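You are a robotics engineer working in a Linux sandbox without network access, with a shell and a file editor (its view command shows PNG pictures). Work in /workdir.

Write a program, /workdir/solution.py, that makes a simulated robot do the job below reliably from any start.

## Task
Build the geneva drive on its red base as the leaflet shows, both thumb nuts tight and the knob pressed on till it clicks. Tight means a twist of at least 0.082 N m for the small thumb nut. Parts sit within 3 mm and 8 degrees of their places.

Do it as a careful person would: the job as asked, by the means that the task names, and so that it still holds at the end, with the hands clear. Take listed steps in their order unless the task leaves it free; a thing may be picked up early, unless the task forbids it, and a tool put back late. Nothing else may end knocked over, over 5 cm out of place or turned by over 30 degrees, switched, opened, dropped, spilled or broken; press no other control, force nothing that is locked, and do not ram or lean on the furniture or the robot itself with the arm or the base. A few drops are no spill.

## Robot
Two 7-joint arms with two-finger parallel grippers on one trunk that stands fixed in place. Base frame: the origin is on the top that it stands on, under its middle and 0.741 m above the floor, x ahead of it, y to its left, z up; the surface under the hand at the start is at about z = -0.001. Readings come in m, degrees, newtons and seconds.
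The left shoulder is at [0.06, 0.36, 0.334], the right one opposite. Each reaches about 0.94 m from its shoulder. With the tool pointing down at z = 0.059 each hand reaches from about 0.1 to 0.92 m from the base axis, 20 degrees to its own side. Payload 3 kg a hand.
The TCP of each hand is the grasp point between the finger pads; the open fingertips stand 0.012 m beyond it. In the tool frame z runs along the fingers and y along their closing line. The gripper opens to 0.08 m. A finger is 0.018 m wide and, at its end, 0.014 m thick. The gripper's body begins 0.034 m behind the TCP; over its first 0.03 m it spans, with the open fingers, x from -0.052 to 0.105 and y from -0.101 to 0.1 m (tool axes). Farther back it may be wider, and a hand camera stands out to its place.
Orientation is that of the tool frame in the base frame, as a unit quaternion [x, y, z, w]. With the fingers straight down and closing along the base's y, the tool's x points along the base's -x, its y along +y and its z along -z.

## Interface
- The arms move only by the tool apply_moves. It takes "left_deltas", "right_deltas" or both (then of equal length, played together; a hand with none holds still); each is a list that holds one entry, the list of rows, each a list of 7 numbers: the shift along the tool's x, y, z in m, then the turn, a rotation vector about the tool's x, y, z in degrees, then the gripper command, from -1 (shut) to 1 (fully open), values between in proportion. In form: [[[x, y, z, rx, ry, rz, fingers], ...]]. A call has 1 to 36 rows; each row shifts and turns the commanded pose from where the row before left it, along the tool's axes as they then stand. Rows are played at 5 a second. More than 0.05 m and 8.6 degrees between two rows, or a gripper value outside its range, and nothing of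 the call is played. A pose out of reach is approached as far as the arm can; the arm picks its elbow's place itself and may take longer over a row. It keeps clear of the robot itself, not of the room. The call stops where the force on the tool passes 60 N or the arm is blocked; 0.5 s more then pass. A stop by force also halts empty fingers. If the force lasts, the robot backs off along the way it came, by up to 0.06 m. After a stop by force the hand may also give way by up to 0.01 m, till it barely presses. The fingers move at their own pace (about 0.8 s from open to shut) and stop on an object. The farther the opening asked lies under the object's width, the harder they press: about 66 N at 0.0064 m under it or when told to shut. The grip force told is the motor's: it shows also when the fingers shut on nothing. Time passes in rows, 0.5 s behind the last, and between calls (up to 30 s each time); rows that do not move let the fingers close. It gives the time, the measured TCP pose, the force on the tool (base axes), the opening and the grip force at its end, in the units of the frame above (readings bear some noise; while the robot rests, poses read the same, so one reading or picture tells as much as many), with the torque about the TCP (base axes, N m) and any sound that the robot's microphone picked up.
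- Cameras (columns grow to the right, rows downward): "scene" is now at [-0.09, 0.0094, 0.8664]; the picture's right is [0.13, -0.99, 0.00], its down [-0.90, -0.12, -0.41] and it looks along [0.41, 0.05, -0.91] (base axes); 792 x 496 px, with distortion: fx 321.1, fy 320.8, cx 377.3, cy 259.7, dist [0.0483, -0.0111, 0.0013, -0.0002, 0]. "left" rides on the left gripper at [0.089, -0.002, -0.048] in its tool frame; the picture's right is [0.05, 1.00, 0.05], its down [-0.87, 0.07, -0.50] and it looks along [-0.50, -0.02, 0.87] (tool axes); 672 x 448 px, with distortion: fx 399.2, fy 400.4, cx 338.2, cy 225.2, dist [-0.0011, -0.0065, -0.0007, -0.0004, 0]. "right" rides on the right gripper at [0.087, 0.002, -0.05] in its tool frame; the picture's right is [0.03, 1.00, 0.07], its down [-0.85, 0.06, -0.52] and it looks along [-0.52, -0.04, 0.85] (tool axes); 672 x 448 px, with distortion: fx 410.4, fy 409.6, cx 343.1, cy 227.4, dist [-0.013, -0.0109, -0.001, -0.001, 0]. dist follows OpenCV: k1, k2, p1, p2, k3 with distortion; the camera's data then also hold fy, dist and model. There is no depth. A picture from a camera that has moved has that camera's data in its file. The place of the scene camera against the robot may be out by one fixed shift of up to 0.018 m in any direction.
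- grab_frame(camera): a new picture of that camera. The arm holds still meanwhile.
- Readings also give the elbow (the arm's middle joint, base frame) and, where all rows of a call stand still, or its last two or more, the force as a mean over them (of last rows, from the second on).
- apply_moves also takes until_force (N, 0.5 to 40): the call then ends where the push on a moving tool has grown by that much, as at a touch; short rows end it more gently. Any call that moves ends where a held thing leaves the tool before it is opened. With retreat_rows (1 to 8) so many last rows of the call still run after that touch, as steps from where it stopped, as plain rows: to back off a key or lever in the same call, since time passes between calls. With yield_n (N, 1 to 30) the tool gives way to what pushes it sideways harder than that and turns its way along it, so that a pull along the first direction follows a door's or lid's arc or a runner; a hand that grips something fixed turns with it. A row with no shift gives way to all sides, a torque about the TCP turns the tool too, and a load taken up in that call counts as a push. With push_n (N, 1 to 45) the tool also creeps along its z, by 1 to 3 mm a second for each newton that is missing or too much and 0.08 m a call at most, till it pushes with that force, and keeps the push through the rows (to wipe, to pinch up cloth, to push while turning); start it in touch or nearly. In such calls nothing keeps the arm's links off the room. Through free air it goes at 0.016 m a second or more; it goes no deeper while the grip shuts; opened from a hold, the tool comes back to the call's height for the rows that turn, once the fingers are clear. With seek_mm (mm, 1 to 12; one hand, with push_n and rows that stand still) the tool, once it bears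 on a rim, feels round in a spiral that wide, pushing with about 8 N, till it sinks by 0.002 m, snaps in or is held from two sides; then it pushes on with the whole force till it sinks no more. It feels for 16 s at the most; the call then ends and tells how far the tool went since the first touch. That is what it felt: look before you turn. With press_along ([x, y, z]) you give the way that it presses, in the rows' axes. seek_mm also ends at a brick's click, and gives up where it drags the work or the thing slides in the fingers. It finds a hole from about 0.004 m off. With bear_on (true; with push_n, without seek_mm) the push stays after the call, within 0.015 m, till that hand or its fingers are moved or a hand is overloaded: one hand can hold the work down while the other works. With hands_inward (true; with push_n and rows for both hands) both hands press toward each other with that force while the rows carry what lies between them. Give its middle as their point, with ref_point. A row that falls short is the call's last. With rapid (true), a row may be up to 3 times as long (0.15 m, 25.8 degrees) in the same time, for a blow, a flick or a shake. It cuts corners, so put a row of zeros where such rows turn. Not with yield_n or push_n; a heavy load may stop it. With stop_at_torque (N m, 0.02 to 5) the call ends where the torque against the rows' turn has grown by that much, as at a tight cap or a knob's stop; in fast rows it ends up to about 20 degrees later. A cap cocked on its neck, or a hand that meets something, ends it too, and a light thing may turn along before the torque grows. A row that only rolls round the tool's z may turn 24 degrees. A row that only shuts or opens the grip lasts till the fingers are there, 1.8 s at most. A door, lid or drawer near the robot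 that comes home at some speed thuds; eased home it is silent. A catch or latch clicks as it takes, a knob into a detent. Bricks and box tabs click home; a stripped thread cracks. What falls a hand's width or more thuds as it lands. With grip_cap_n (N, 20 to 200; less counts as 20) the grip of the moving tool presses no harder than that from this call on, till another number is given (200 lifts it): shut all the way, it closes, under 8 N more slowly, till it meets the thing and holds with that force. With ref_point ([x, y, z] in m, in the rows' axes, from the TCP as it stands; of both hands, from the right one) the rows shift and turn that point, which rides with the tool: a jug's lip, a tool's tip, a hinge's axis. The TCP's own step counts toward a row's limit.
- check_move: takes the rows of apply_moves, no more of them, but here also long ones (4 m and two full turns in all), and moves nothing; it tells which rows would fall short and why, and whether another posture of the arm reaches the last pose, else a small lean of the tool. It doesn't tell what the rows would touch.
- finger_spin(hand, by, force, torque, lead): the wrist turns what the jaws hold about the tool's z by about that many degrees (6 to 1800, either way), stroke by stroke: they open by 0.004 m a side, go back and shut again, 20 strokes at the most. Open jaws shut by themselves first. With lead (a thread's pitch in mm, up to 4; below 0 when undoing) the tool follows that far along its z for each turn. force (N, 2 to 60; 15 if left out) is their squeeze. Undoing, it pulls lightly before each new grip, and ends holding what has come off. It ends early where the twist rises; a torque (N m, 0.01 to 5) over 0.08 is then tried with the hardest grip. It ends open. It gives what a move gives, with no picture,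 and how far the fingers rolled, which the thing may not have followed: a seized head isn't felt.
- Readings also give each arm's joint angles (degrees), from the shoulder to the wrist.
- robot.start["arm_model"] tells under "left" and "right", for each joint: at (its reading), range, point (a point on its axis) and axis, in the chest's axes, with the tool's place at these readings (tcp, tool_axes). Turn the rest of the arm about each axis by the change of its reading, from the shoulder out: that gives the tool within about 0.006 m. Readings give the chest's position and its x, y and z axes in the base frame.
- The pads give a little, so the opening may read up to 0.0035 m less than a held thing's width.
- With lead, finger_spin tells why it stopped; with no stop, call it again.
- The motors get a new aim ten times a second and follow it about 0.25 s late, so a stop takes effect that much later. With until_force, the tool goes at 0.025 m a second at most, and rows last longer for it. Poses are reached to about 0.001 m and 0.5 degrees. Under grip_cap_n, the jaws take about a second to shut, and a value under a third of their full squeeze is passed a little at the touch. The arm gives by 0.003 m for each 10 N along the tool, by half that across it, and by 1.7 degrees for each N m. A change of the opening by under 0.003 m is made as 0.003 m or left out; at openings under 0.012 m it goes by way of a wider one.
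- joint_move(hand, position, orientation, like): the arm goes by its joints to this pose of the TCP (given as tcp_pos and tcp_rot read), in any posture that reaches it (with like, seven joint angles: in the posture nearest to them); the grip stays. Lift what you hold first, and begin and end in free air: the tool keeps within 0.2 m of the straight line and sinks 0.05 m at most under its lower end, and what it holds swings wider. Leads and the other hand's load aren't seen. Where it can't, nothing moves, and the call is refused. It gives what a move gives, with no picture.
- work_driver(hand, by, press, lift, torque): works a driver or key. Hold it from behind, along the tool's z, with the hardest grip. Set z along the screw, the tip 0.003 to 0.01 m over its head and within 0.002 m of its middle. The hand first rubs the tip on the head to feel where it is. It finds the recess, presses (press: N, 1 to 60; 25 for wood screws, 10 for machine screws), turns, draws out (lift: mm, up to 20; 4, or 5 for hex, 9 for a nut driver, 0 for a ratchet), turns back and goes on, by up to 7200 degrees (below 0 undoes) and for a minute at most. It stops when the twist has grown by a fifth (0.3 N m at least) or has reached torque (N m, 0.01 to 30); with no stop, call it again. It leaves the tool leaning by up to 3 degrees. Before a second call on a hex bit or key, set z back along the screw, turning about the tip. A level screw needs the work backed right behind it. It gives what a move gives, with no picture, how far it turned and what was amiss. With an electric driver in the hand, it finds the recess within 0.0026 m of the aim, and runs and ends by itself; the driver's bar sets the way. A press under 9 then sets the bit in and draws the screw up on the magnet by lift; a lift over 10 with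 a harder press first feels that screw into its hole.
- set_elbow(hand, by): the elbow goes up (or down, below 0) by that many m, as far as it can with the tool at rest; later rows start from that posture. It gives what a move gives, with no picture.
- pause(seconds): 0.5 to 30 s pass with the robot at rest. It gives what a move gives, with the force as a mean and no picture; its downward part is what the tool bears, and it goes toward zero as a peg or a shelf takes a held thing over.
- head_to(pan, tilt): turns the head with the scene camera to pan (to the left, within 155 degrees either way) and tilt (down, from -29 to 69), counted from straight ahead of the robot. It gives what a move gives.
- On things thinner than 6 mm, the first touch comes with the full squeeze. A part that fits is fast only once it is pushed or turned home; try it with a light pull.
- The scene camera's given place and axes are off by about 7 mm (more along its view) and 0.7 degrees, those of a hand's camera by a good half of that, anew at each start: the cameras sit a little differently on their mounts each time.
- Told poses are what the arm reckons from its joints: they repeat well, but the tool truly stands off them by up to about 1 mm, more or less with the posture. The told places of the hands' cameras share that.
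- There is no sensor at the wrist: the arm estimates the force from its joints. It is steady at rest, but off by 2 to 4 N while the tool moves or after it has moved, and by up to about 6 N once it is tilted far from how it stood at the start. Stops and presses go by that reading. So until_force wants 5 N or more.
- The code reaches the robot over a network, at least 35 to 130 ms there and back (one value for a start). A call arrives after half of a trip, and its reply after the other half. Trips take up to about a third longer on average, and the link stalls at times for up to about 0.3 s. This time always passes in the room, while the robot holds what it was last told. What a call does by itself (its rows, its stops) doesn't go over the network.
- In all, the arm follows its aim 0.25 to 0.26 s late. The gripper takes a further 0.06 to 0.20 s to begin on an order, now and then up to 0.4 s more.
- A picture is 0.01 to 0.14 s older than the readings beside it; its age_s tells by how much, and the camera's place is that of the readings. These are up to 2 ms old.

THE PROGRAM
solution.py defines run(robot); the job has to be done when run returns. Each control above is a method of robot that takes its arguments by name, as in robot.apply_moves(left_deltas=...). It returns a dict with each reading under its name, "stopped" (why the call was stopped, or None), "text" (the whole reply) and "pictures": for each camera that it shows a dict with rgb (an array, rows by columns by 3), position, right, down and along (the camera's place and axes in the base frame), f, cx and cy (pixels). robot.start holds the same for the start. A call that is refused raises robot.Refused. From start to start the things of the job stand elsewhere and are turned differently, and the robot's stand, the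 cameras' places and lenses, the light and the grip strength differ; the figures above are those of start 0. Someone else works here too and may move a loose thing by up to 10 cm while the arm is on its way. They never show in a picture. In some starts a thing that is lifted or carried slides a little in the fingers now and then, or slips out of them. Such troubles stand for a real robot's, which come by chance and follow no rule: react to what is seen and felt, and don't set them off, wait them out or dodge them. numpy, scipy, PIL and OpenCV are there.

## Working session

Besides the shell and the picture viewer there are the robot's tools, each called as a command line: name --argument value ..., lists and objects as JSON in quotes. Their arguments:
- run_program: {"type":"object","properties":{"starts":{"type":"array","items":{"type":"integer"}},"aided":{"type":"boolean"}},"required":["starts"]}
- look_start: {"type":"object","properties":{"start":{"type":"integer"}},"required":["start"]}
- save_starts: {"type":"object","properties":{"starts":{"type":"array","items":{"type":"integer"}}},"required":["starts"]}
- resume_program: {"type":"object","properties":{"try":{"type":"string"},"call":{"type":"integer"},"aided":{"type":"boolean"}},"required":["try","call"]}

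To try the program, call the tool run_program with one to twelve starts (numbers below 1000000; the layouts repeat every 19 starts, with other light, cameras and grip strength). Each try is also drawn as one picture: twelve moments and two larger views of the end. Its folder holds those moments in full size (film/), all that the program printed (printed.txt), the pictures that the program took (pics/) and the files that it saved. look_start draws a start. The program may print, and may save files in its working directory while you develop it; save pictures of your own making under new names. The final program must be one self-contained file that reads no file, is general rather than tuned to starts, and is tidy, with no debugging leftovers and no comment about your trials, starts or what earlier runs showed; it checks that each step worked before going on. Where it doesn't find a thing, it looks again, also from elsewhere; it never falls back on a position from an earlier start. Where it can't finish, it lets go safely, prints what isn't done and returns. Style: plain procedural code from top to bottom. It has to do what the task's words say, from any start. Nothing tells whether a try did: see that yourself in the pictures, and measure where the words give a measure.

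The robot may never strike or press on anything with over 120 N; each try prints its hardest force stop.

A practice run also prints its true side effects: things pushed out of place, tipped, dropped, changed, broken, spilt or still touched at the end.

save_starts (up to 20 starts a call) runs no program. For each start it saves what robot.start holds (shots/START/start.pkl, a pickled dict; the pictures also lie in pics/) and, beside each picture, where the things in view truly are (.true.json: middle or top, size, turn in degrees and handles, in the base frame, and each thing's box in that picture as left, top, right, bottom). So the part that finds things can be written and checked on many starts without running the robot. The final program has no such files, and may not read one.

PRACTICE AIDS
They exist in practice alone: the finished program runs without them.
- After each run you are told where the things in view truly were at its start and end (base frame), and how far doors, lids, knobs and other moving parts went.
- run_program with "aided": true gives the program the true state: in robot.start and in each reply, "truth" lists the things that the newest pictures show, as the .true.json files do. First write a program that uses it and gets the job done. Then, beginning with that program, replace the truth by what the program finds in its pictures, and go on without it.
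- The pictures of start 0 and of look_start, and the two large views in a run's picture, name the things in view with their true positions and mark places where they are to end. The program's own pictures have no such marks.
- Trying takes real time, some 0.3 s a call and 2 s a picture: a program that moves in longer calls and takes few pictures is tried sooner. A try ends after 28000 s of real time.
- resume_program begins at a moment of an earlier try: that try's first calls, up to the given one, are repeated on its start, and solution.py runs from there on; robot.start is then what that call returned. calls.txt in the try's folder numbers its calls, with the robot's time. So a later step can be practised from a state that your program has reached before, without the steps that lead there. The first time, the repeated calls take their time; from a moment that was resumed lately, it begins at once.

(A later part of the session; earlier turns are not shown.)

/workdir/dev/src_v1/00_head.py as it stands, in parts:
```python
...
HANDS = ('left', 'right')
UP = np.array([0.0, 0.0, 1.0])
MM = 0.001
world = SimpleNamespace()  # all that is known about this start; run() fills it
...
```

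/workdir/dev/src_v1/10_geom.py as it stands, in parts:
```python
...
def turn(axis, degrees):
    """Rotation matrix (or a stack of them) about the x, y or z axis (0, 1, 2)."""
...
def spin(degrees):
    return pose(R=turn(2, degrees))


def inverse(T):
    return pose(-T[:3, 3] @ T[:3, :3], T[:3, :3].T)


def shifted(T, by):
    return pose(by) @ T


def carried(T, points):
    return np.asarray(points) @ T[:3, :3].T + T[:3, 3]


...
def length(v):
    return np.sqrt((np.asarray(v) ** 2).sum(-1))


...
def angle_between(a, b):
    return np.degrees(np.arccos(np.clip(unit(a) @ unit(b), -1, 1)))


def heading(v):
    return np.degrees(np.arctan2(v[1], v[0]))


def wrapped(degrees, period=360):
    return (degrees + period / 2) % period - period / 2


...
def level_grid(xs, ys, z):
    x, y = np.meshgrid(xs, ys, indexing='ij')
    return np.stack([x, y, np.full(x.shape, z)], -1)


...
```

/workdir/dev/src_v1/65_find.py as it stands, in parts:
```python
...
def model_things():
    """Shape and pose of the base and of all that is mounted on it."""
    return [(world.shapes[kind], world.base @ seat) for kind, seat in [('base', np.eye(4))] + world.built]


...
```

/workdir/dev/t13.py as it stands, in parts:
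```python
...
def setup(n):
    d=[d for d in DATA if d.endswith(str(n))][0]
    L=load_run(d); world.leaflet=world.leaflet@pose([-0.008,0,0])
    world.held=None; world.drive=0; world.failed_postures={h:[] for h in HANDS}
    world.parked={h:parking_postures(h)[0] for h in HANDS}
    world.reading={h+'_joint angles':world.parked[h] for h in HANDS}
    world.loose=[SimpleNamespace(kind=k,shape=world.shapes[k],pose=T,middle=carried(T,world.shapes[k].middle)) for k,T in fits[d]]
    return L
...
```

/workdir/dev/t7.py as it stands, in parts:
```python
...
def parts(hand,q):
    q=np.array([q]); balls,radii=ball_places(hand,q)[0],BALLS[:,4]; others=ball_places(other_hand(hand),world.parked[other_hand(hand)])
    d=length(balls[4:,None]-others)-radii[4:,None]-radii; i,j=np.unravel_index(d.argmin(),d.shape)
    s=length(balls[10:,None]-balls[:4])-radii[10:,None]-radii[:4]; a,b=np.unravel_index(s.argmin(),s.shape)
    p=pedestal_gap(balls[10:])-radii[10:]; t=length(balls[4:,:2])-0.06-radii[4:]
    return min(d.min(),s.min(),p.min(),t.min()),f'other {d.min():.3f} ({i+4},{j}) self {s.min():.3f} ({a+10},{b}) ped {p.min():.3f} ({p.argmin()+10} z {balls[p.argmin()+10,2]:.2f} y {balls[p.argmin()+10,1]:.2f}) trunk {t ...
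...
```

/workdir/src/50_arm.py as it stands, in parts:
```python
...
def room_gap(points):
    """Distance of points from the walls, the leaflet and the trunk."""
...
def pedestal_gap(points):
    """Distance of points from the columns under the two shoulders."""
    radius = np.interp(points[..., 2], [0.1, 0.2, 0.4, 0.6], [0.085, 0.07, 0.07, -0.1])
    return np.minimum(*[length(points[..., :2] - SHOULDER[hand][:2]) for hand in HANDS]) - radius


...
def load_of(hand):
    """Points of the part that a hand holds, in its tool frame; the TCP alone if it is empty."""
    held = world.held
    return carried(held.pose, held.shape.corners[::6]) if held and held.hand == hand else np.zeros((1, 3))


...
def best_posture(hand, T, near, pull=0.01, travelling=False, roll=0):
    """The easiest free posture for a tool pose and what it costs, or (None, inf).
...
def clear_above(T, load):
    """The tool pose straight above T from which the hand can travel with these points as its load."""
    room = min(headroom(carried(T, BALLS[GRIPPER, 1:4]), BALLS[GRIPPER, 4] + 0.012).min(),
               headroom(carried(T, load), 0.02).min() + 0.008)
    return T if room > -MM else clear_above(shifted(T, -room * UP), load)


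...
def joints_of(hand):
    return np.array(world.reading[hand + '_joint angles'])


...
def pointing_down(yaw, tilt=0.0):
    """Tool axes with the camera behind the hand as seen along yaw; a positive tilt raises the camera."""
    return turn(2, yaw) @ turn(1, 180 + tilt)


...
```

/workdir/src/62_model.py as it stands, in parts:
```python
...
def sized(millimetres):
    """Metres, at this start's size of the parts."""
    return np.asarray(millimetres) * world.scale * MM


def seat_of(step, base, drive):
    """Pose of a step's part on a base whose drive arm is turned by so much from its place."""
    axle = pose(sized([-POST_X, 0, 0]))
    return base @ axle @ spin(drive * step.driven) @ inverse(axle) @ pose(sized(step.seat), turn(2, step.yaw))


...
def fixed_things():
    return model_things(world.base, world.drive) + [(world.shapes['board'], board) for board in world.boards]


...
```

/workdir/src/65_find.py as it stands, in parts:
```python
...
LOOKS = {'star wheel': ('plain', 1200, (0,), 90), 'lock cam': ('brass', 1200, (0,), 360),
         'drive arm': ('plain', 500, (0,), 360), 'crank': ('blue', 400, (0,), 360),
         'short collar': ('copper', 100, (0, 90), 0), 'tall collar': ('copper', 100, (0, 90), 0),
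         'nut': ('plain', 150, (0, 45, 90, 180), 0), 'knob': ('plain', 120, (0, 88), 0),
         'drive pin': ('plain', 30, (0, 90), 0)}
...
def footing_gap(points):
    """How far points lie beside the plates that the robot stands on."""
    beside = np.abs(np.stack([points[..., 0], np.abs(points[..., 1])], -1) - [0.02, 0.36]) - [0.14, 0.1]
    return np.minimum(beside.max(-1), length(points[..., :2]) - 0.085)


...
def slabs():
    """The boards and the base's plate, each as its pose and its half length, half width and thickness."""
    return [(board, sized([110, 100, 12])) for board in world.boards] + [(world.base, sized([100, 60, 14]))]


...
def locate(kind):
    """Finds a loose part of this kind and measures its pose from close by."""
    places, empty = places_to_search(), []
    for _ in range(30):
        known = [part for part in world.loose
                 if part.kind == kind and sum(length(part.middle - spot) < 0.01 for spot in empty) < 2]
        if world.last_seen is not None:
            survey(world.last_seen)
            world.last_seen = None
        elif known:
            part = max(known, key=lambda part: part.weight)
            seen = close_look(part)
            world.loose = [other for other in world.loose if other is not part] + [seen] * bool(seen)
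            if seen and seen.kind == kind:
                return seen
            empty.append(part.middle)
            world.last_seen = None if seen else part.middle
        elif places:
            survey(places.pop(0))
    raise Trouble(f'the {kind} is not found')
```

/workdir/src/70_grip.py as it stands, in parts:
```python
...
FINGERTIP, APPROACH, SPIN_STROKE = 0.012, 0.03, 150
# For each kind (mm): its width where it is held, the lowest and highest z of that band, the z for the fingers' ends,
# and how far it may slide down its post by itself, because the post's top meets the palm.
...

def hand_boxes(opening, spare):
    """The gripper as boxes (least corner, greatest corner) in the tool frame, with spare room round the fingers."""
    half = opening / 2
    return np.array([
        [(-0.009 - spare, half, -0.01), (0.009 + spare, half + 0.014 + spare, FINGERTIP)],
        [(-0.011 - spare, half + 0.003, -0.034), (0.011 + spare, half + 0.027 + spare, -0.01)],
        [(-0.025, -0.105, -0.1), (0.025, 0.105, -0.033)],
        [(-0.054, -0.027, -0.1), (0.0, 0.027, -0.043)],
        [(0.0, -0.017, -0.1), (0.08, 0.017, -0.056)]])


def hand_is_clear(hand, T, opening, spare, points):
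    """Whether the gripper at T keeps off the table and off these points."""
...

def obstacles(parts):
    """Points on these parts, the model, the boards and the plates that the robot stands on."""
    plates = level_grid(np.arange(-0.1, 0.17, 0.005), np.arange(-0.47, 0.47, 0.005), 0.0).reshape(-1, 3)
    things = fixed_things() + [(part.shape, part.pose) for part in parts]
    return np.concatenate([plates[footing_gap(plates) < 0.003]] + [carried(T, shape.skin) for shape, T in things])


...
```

View /workdir/dev/a.png

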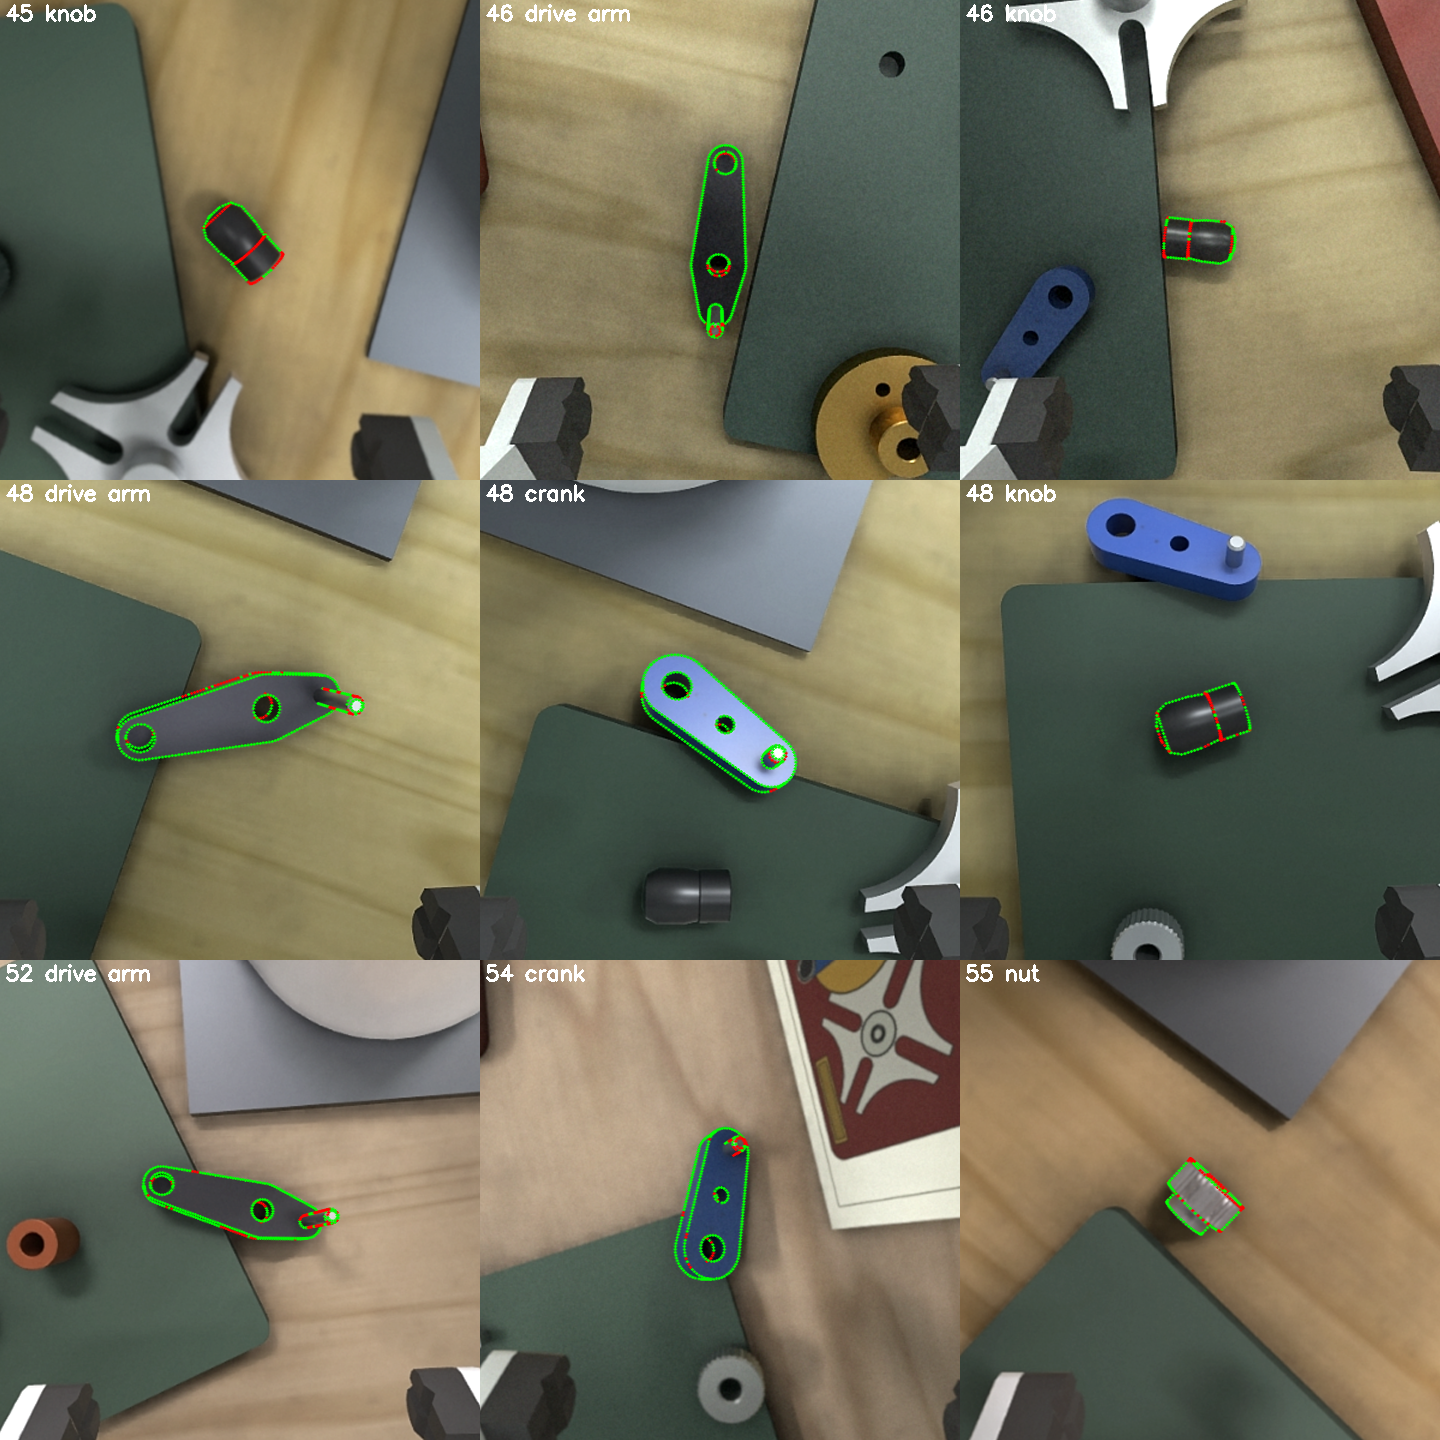

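```bash
cd /workdir && python3 - <<'E'
p='src/70_grip.py'
s=open(p).read()
a=s.index('# For each kind (mm)'); b=s.index('def hand_boxes')
s=s[:a]+'''# Where the fingers hold each kind (mm): x of an upright axis, the width across it, the lowest and highest z
# of that band, and the z for the fingers' ends.
HOLDS = {'short collar': (0, 23.8, 0, 12, 3), 'tall collar': (0, 21.8, 0, 23, 12), 'drive arm': (0, 26, 0, 10, 2),
         'drive pin': (0, 10, 1, 24, 12), 'lock cam': (0, 26, 10, 21.8, 12), 'star wheel': (0, 23.8, 8, 19.8, 10.5),
         'crank': (0, 24, 0, 10, 2), 'nut': (0, 25.4, 5.5, 16.5, 6), 'knob': (0, 18.5, 14, 26, 14)}
PEG_HOLDS = {'drive arm': (-22, 6, 10, 39, 20), 'crank': (-42, 6, 10, 19, 11.6)}
# How far a part may slide down its post by itself, because the post's top stops the palm.
SLIDES = {'short collar': 28, 'tall collar': 16, 'drive arm': 16}
TILTS = (0, 15, -15, 30, -30, 45, -45, -38, 58, -58, 72, -72, 90, -90)


'''+s[b:]
a=s.index('def obstacles(')
s=s[:a]+'''def obstacles():
    """Points on the loose parts, the model, the boards and the plates that the robot stands on."""
    plates = level_grid(np.arange(-0.1, 0.17, 0.005), np.arange(-0.47, 0.47, 0.005), 0.0).reshape(-1, 3)
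    things = fixed_things() + [(part.shape, part.pose) for part in world.loose]
    return np.concatenate([plates[footing_gap(plates) < 0.003]] + [carried(T, shape.skin) for shape, T in things])


def grips_across(hold, steepest):
    """Grips that close across a hold's axis, with the tool tilted against it by up to so many degrees."""
    x, width, low, high, ends = sized(hold)
    band = np.arange(low, high, MM / 2)[:, None] * UP
    grips = []
    for tilt in TILTS:
        for back in np.arange(0, 9, 2) - 6 * np.sin(np.radians(tilt)) ** 2:
            tool = pose(ends * UP, pointing_down(0, tilt)) @ pose(-(FINGERTIP + back * MM) * UP)
            across, _, along = carried(inverse(tool), band).T
            depth = FINGERTIP - along[np.abs(across) < 0.009]
            contact = (depth > 0).sum() / 2
            if abs(tilt) <= steepest and contact >= 3.5 and depth.max() > 0.0025:
                grips.append(SimpleNamespace(axis=pose([x, 0, 0]), tool=tool, width=width,
                                             cost=abs(tilt) / 12 + 0.5 * max(0, 8 - contact) + 0.1 * back + 0.6))
    return grips


def grips_for_moving(part):
    """All grips that carry a part: also by its peg, or from end to end."""
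    grips = grips_across(HOLDS[part.kind], 90)
    if part.kind in PEG_HOLDS:
        grips += grips_across(PEG_HOLDS[part.kind], 90)
    elif not LOOKS[part.kind][3]:
        deepest = sized(HOLDS[part.kind][1]) / 2 - 0.002
        grips += [SimpleNamespace(axis=np.eye(4), width=2 * part.shape.middle[2], cost=8 - 400 * depth,
                                  tool=pose(part.shape.middle, turn(1, 90) @ turn(2, side)) @ pose((depth - FINGERTIP) * UP))
                  for side in (90, -90) for depth in np.arange(deepest, 0.0015, -0.002)]
    return grips


def way_down(hand, T, above, near, roll=0):
    """The posture at a pose above from which the tool gets down to T, and its cost; or (None, inf)."""
    low, cost = best_posture(hand, T, near, pull=0.003, roll=roll)
    if low is None:
        return None, np.inf
    high, _ = best_posture(hand, above, low, pull=0.2)
    if high is None or np.abs(high - low).max() > 50:
        return None, np.inf
    return high, cost


def picks(hand, part, grip, points):
    """The ways to take a part with a grip, turned to any side round its axis; the best first."""
    is_round = not LOOKS[part.kind][3]
    by_the_sides = part.kind in PEG_HOLDS and not grip.axis[0, 3]
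    ends = [part.pose]
    if part.kind in ('short collar', 'tall collar', 'drive pin'):
        ends.append(part.pose @ pose(2 * part.shape.middle, turn(0, 180)))
    found = []
    for T in ends:
        for yaw in (0, 180) if by_the_sides else heading(T[2, :3]) + np.arange(0, 360, 15):
            tool = T @ grip.axis @ spin(yaw) @ grip.tool
            if tool[2, 2] > -0.55 or abs(tool[2, 1]) > 0.6:
                continue
            for squeeze, (wider, spare) in enumerate(((0.012, 0.003), (0.007, 0.002), (0.005, 0.0005))):
                opening = max(grip.width + wider, 0.0125)
                if hand_is_clear(hand, tool, opening, spare, points):
                    above = clear_above(tool @ pose(-APPROACH * UP), load_of(hand))
                    posture, cost = way_down(hand, tool, above, joints_of(hand))
                    if posture is not None:
                        found.append(SimpleNamespace(
                            hand=hand, kind=part.kind, shape=part.shape, width=grip.width, opening=opening, tool=tool,
                            pose=inverse(tool) @ T @ spin(yaw * is_round), posture=posture,
                            cost=grip.cost + cost + squeeze ** 2 + 4 * abs(tool[2, 1])))
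                    break
    return sorted(found, key=lambda pick: pick.cost)


def placings(pick, goals, points):
    """The ways to bring a part that is taken like this to each of the goals; the best first."""
    load = carried(pick.pose, pick.shape.corners[::6])
    found = []
    for goal in goals:
        tool = goal.pose @ inverse(pick.pose)
        near = points[length(points - tool[:3, 3]) < 0.17]
        for short in np.arange(0, goal.slide + MM, 0.002):
            if hand_is_clear(pick.hand, shifted(tool, short * UP), pick.width + 0.007, 0.0015, near):
                above = clear_above(shifted(tool, goal.depth * UP), load)
                posture, cost = way_down(pick.hand, shifted(tool, short * UP), above, pick.posture, goal.roll)
                if posture is not None:
                    found.append(SimpleNamespace(goal=goal, posture=posture, cost=cost + goal.cost + 60 * short))
                break
    return sorted(found, key=lambda placing: placing.cost)


def plan_move(part, grips, goals):
    """The best pick and placing that bring a part to one of the goals, or None."""
    others = obstacles()
    around = np.concatenate([others[length(others - part.middle) < 0.2], carried(part.pose, part.shape.skin)])
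    best, least = None, np.inf
    for grip in sorted(grips, key=lambda grip: grip.cost):
        if grip.cost + 2.5 > least:
            break
        for hand in HANDS:
            for pick in picks(hand, part, grip, around)[:24 if LOOKS[part.kind][3] else 1]:
                if pick.cost + 0.8 < least:
                    for placing in placings(pick, goals, others)[:1]:
                        if pick.cost + placing.cost < least:
                            best, least = (pick, placing), pick.cost + placing.cost
    return best


def seat_goals(step):
    """A step's seat in each of the turns in which its part fits there."""
    T = seat_of(step, world.base, world.drive)
    return [SimpleNamespace(pose=T @ spin(yaw), yaw=yaw, rest=None, depth=sized(step.entry - step.seat[2]), cost=0,
                            slide=sized(SLIDES.get(step.kind, 0)), roll=SPIN_STROKE * (step.kind == 'nut'))
            for yaw in range(0, 360, LOOKS[step.kind][3] or 15)]


def resting_goals(shape, tilts):
    """Free places on the boards at which to let a part go with its axis at these tilts, and how it then rests."""
    things = model_things(world.base, world.drive) + [(part.shape, part.pose) for part in world.loose]
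    taken = np.concatenate([carried(T, other.skin[::8]) for other, T in things])

    def on_spot(spot, yaw, tilt):
        return pose(spot - (shape.corners @ turn(1, tilt)[2]).min() * UP, turn(2, yaw) @ turn(1, tilt))

    goals = []
    for board, size in slabs()[:-1]:
        steps = np.linspace(-1, 1, 7) * min(0.06, size[1] - shape.radius)
        spots = carried(board, level_grid(steps, steps, size[2]).reshape(-1, 3))
        free = length((spots[:, None] - taken)[..., :2]).min(1) - shape.radius
        ease = 2 * np.minimum(free, 0.05) + np.minimum(room_gap(spots), 0.18) + np.minimum(pedestal_gap(spots), 0.25)
        best = np.argmax(ease + (free > 0.01))
        goals += [SimpleNamespace(pose=on_spot(spots[best], yaw, tilt), depth=0, slide=0, roll=0,
                                  rest=on_spot(spots[best], yaw, tilt - wrapped(tilt, 90)),
                                  cost=abs(wrapped(tilt, 90)) / 6 + 10 * (0.53 - ease[best]))
                  for tilt in tilts for yaw in range(0, 360, 30) if free[best] > 0.01]
    return goals


def expected_part(kind, T):
    return SimpleNamespace(kind=kind, shape=world.shapes[kind], pose=T, weight=np.inf,
                           middle=carried(T, world.shapes[kind].middle))


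def plan_step(part, step, regrips=2):
    """The pick and placing that mount a part or, failing that, lay it down so that it can be mounted. Else None."""
    plan = plan_move(part, grips_across(HOLDS[part.kind], 0 if part.kind == 'nut' else 60), seat_goals(step))
    if plan:
        return plan
    is_round = not LOOKS[part.kind][3]
    for more, tilts in enumerate([(0, 15, -15), (90, -90)][:min(regrips, 1 + is_round)]):
        goals = resting_goals(part.shape, tilts)
        while goals:
            plan = plan_move(part, grips_for_moving(part), goals)
            if plan is None:
                break
            rest = plan[1].goal.rest
            if plan_step(expected_part(part.kind, rest), step, more):
                return plan
            goals = [goal for goal in goals if np.abs(goal.rest - rest)[:, 2 * is_round:].max() > 0.02]
    return None
'''
open(p,'w').write(s)
p='src/65_find.py'
s=open(p).read()
old=s[s.index("            world.loose = [other for other in world.loose if other is not part] + [seen] * bool(seen)"):s.index("            empty.append(part.middle)")]
s=s.replace(old,'''            world.loose = [other for other in world.loose if other is not part]
            if seen and seen.kind == kind:
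                return seen
            world.loose += [seen] if seen else []
''').replace('"""Finds a loose part of this kind and measures its pose from close by."""','"""Finds a loose part of this kind, measures its pose from close by and takes it off the list of loose parts."""')
open(p,'w').write(s)
E
cat > dev/t12.py <<'E'
__name__='x'; exec(open('/workdir/dev/t13.py').read())
for n in sys.argv[1:]:
    L=setup(n)
    print('==',n,int(n)%19,len(world.loose))
    for step in STEPS:
        ps=[p for p in world.loose if p.kind==step.kind]
        if ps:
            part=ps[0]; world.loose=[p for p in world.loose if p is not part]
            for i in range(4):
                t0=time.time(); plan=plan_step(part,step)
                if plan is None: print('  NO PLAN',step.kind,part.middle,round(angle_between(part.pose[:3,2],UP)),round(time.time()-t0,1)); break
                pk,pl=plan; G=inverse(pk.pose); tilt=np.degrees(np.arctan2(G[2,0],-G[2,2])); how='direct' if pl.goal.rest is None else 'STAGE'
                if how!='direct' or i or abs(tilt)>16 or pk.cost+pl.cost>7 or time.time()-t0>4:
                    print('  ',how,step.kind.ljust(12),pk.hand[0],part.middle[:2],'lean',round(angle_between(part.pose[:3,2],UP)),'tilt',round(tilt),'costs',round(pk.cost,1),round(pl.cost,1),'w',round(pk.width*1000),round((pk.opening-pk.width)*1000),'t',round(time.time()-t0,1))
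                if how=='direct': break
                part=expected_part(part.kind,pl.goal.rest)
        world.built.append(step)
E
(python3 dev/t12.py 38 41 43 39 42 45 > /tmp/a.txt 2>&1 & python3 dev/t12.py 46 48 49 52 54 55 > /tmp/b.txt 2>&1; wait); cat /tmp/a.txt /tmp/b.txt
```

```text
== 38 0 9
   STAGE nut          l [ 0.108 -0.204] lean 0 tilt -15 costs 3.3 0.5 w 26 12 t 1.8
   direct nut          l [0.414 0.365] lean 0 tilt 0 costs 0.9 0.3 w 26 12 t 0.3
== 41 3 9
   STAGE knob         l [ 0.273 -0.205] lean 88 tilt -114 costs 6.6 0.4 w 30 12 t 2.8
   direct knob         r [ 0.302 -0.194] lean 90 tilt -58 costs 9.3 0.8 w 18 12 t 0.4
== 43 5 8
   direct knob         l [ 0.389 -0.434] lean 88 tilt -45 costs 6.7 0.4 w 20 12 t 0.3
== 39 1 10
   direct knob         r [ 0.501 -0.303] lean 88 tilt -38 costs 5.4 0.7 w 20 12 t 0.1
== 42 4 10
   STAGE nut          l [ 0.286 -0.264] lean 45 tilt -38 costs 4.5 2.8 w 24 12 t 1.8
   direct nut          l [ 0.349 -0.172] lean 0 tilt 0 costs 1.0 0.2 w 24 12 t 0.3
   direct knob         r [ 0.387 -0.262] lean 88 tilt -45 costs 5.9 0.6 w 18 12 t 0.4
== 45 7 10
   STAGE short collar l [0.293 0.455] lean 90 tilt -45 costs 7.9 3.5 w 23 12 t 2.7
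   direct short collar l [0.352 0.4  ] lean 0 tilt 15 costs 2.9 1.4 w 23 12 t 1.0
   STAGE knob         l [ 0.221 -0.296] lean 88 tilt -160 costs 12.1 0.3 w 30 5 t 1.0
   direct knob         l [0.419 0.413] lean 90 tilt -45 costs 6.3 0.6 w 18 7 t 0.2
== 46 8 10
   STAGE drive arm    r [0.328 0.11 ] lean 0 tilt 0 costs 1.0 0.6 w 6 12 t 6.5
   direct drive arm    r [0.249 0.16 ] lean 0 tilt 0 costs 1.3 0.6 w 24 12 t 0.0
   STAGE nut          r [ 0.346 -0.407] lean 2 tilt 15 costs 3.7 0.6 w 24 12 t 3.1
   direct nut          l [ 0.389 -0.301] lean 0 tilt 0 costs 1.0 0.3 w 24 12 t 0.3
   STAGE knob         l [ 0.366 -0.212] lean 88 tilt 90 costs 12.2 0.6 w 17 5 t 1.6
   direct knob         l [0.365 0.278] lean 90 tilt -45 costs 6.6 0.7 w 17 7 t 0.1
== 48 10 10
   STAGE drive arm    l [0.234 0.415] lean 12 tilt 0 costs 3.4 1.8 w 6 12 t 3.6
   direct drive arm    l [ 0.335 -0.217] lean 0 tilt 0 costs 1.1 0.6 w 25 12 t 0.0
   STAGE crank        l [ 0.191 -0.285] lean 24 tilt -30 costs 6.5 0.8 w 6 12 t 1.9
   direct crank        l [0.382 0.373] lean 0 tilt 0 costs 1.1 0.3 w 23 12 t 0.0
   STAGE knob         l [ 0.251 -0.276] lean 88 tilt -115 costs 6.9 0.7 w 29 12 t 1.7
   direct knob         r [ 0.294 -0.198] lean 90 tilt -45 costs 6.1 0.7 w 18 12 t 0.2
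== 49 11 10
   STAGE nut          l [ 0.151 -0.243] lean 0 tilt -15 costs 2.6 0.6 w 26 12 t 1.6
   direct nut          l [0.401 0.426] lean 0 tilt 0 costs 0.9 0.7 w 26 12 t 0.2
   direct knob         l [ 0.26  -0.076] lean 88 tilt -58 costs 7.1 0.7 w 19 12 t 0.4
== 52 14 10
   STAGE drive arm    r [0.201 0.284] lean 16 tilt -30 costs 4.4 1.7 w 6 12 t 10.2
   direct drive arm    r [0.238 0.221] lean 0 tilt 0 costs 1.5 0.6 w 25 12 t 0.0
   STAGE nut          r [ 0.329 -0.446] lean 0 tilt 15 costs 2.2 0.4 w 24 12 t 1.5
   direct nut          r [ 0.395 -0.379] lean 0 tilt 0 costs 0.9 0.2 w 24 12 t 0.3
   STAGE knob         l [ 0.312 -0.392] lean 88 tilt 72 costs 7.2 0.6 w 18 12 t 4.1
   direct knob         r [ 0.365 -0.381] lean 90 tilt -58 costs 9.1 2.5 w 18 12 t 0.5
== 54 16 10
   direct crank        l [ 0.423 -0.172] lean 30 tilt -30 costs 9.6 2.5 w 24 7 t 0.1
   direct knob         r [ 0.321 -0.272] lean 88 tilt -45 costs 5.1 0.6 w 18 12 t 0.4
== 55 17 10
   STAGE nut          l [0.316 0.408] lean 0 tilt 15 costs 2.3 0.1 w 26 12 t 1.3
   direct nut          l [0.408 0.371] lean 0 tilt 0 costs 0.9 0.2 w 26 12 t 0.3
   STAGE nut          l [ 0.201 -0.27 ] lean 90 tilt -90 costs 14.1 0.1 w 26 5 t 4.2
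   STAGE nut          l [ 0.307 -0.146] lean 90 tilt -45 costs 6.9 3.1 w 26 12 t 3.3
   direct nut          l [0.408 0.371] lean 0 tilt 0 costs 0.9 0.2 w 26 12 t 0.3
   direct knob         r [ 0.446 -0.285] lean 88 tilt -38 costs 5.3 0.5 w 19 12 t 0.2
```

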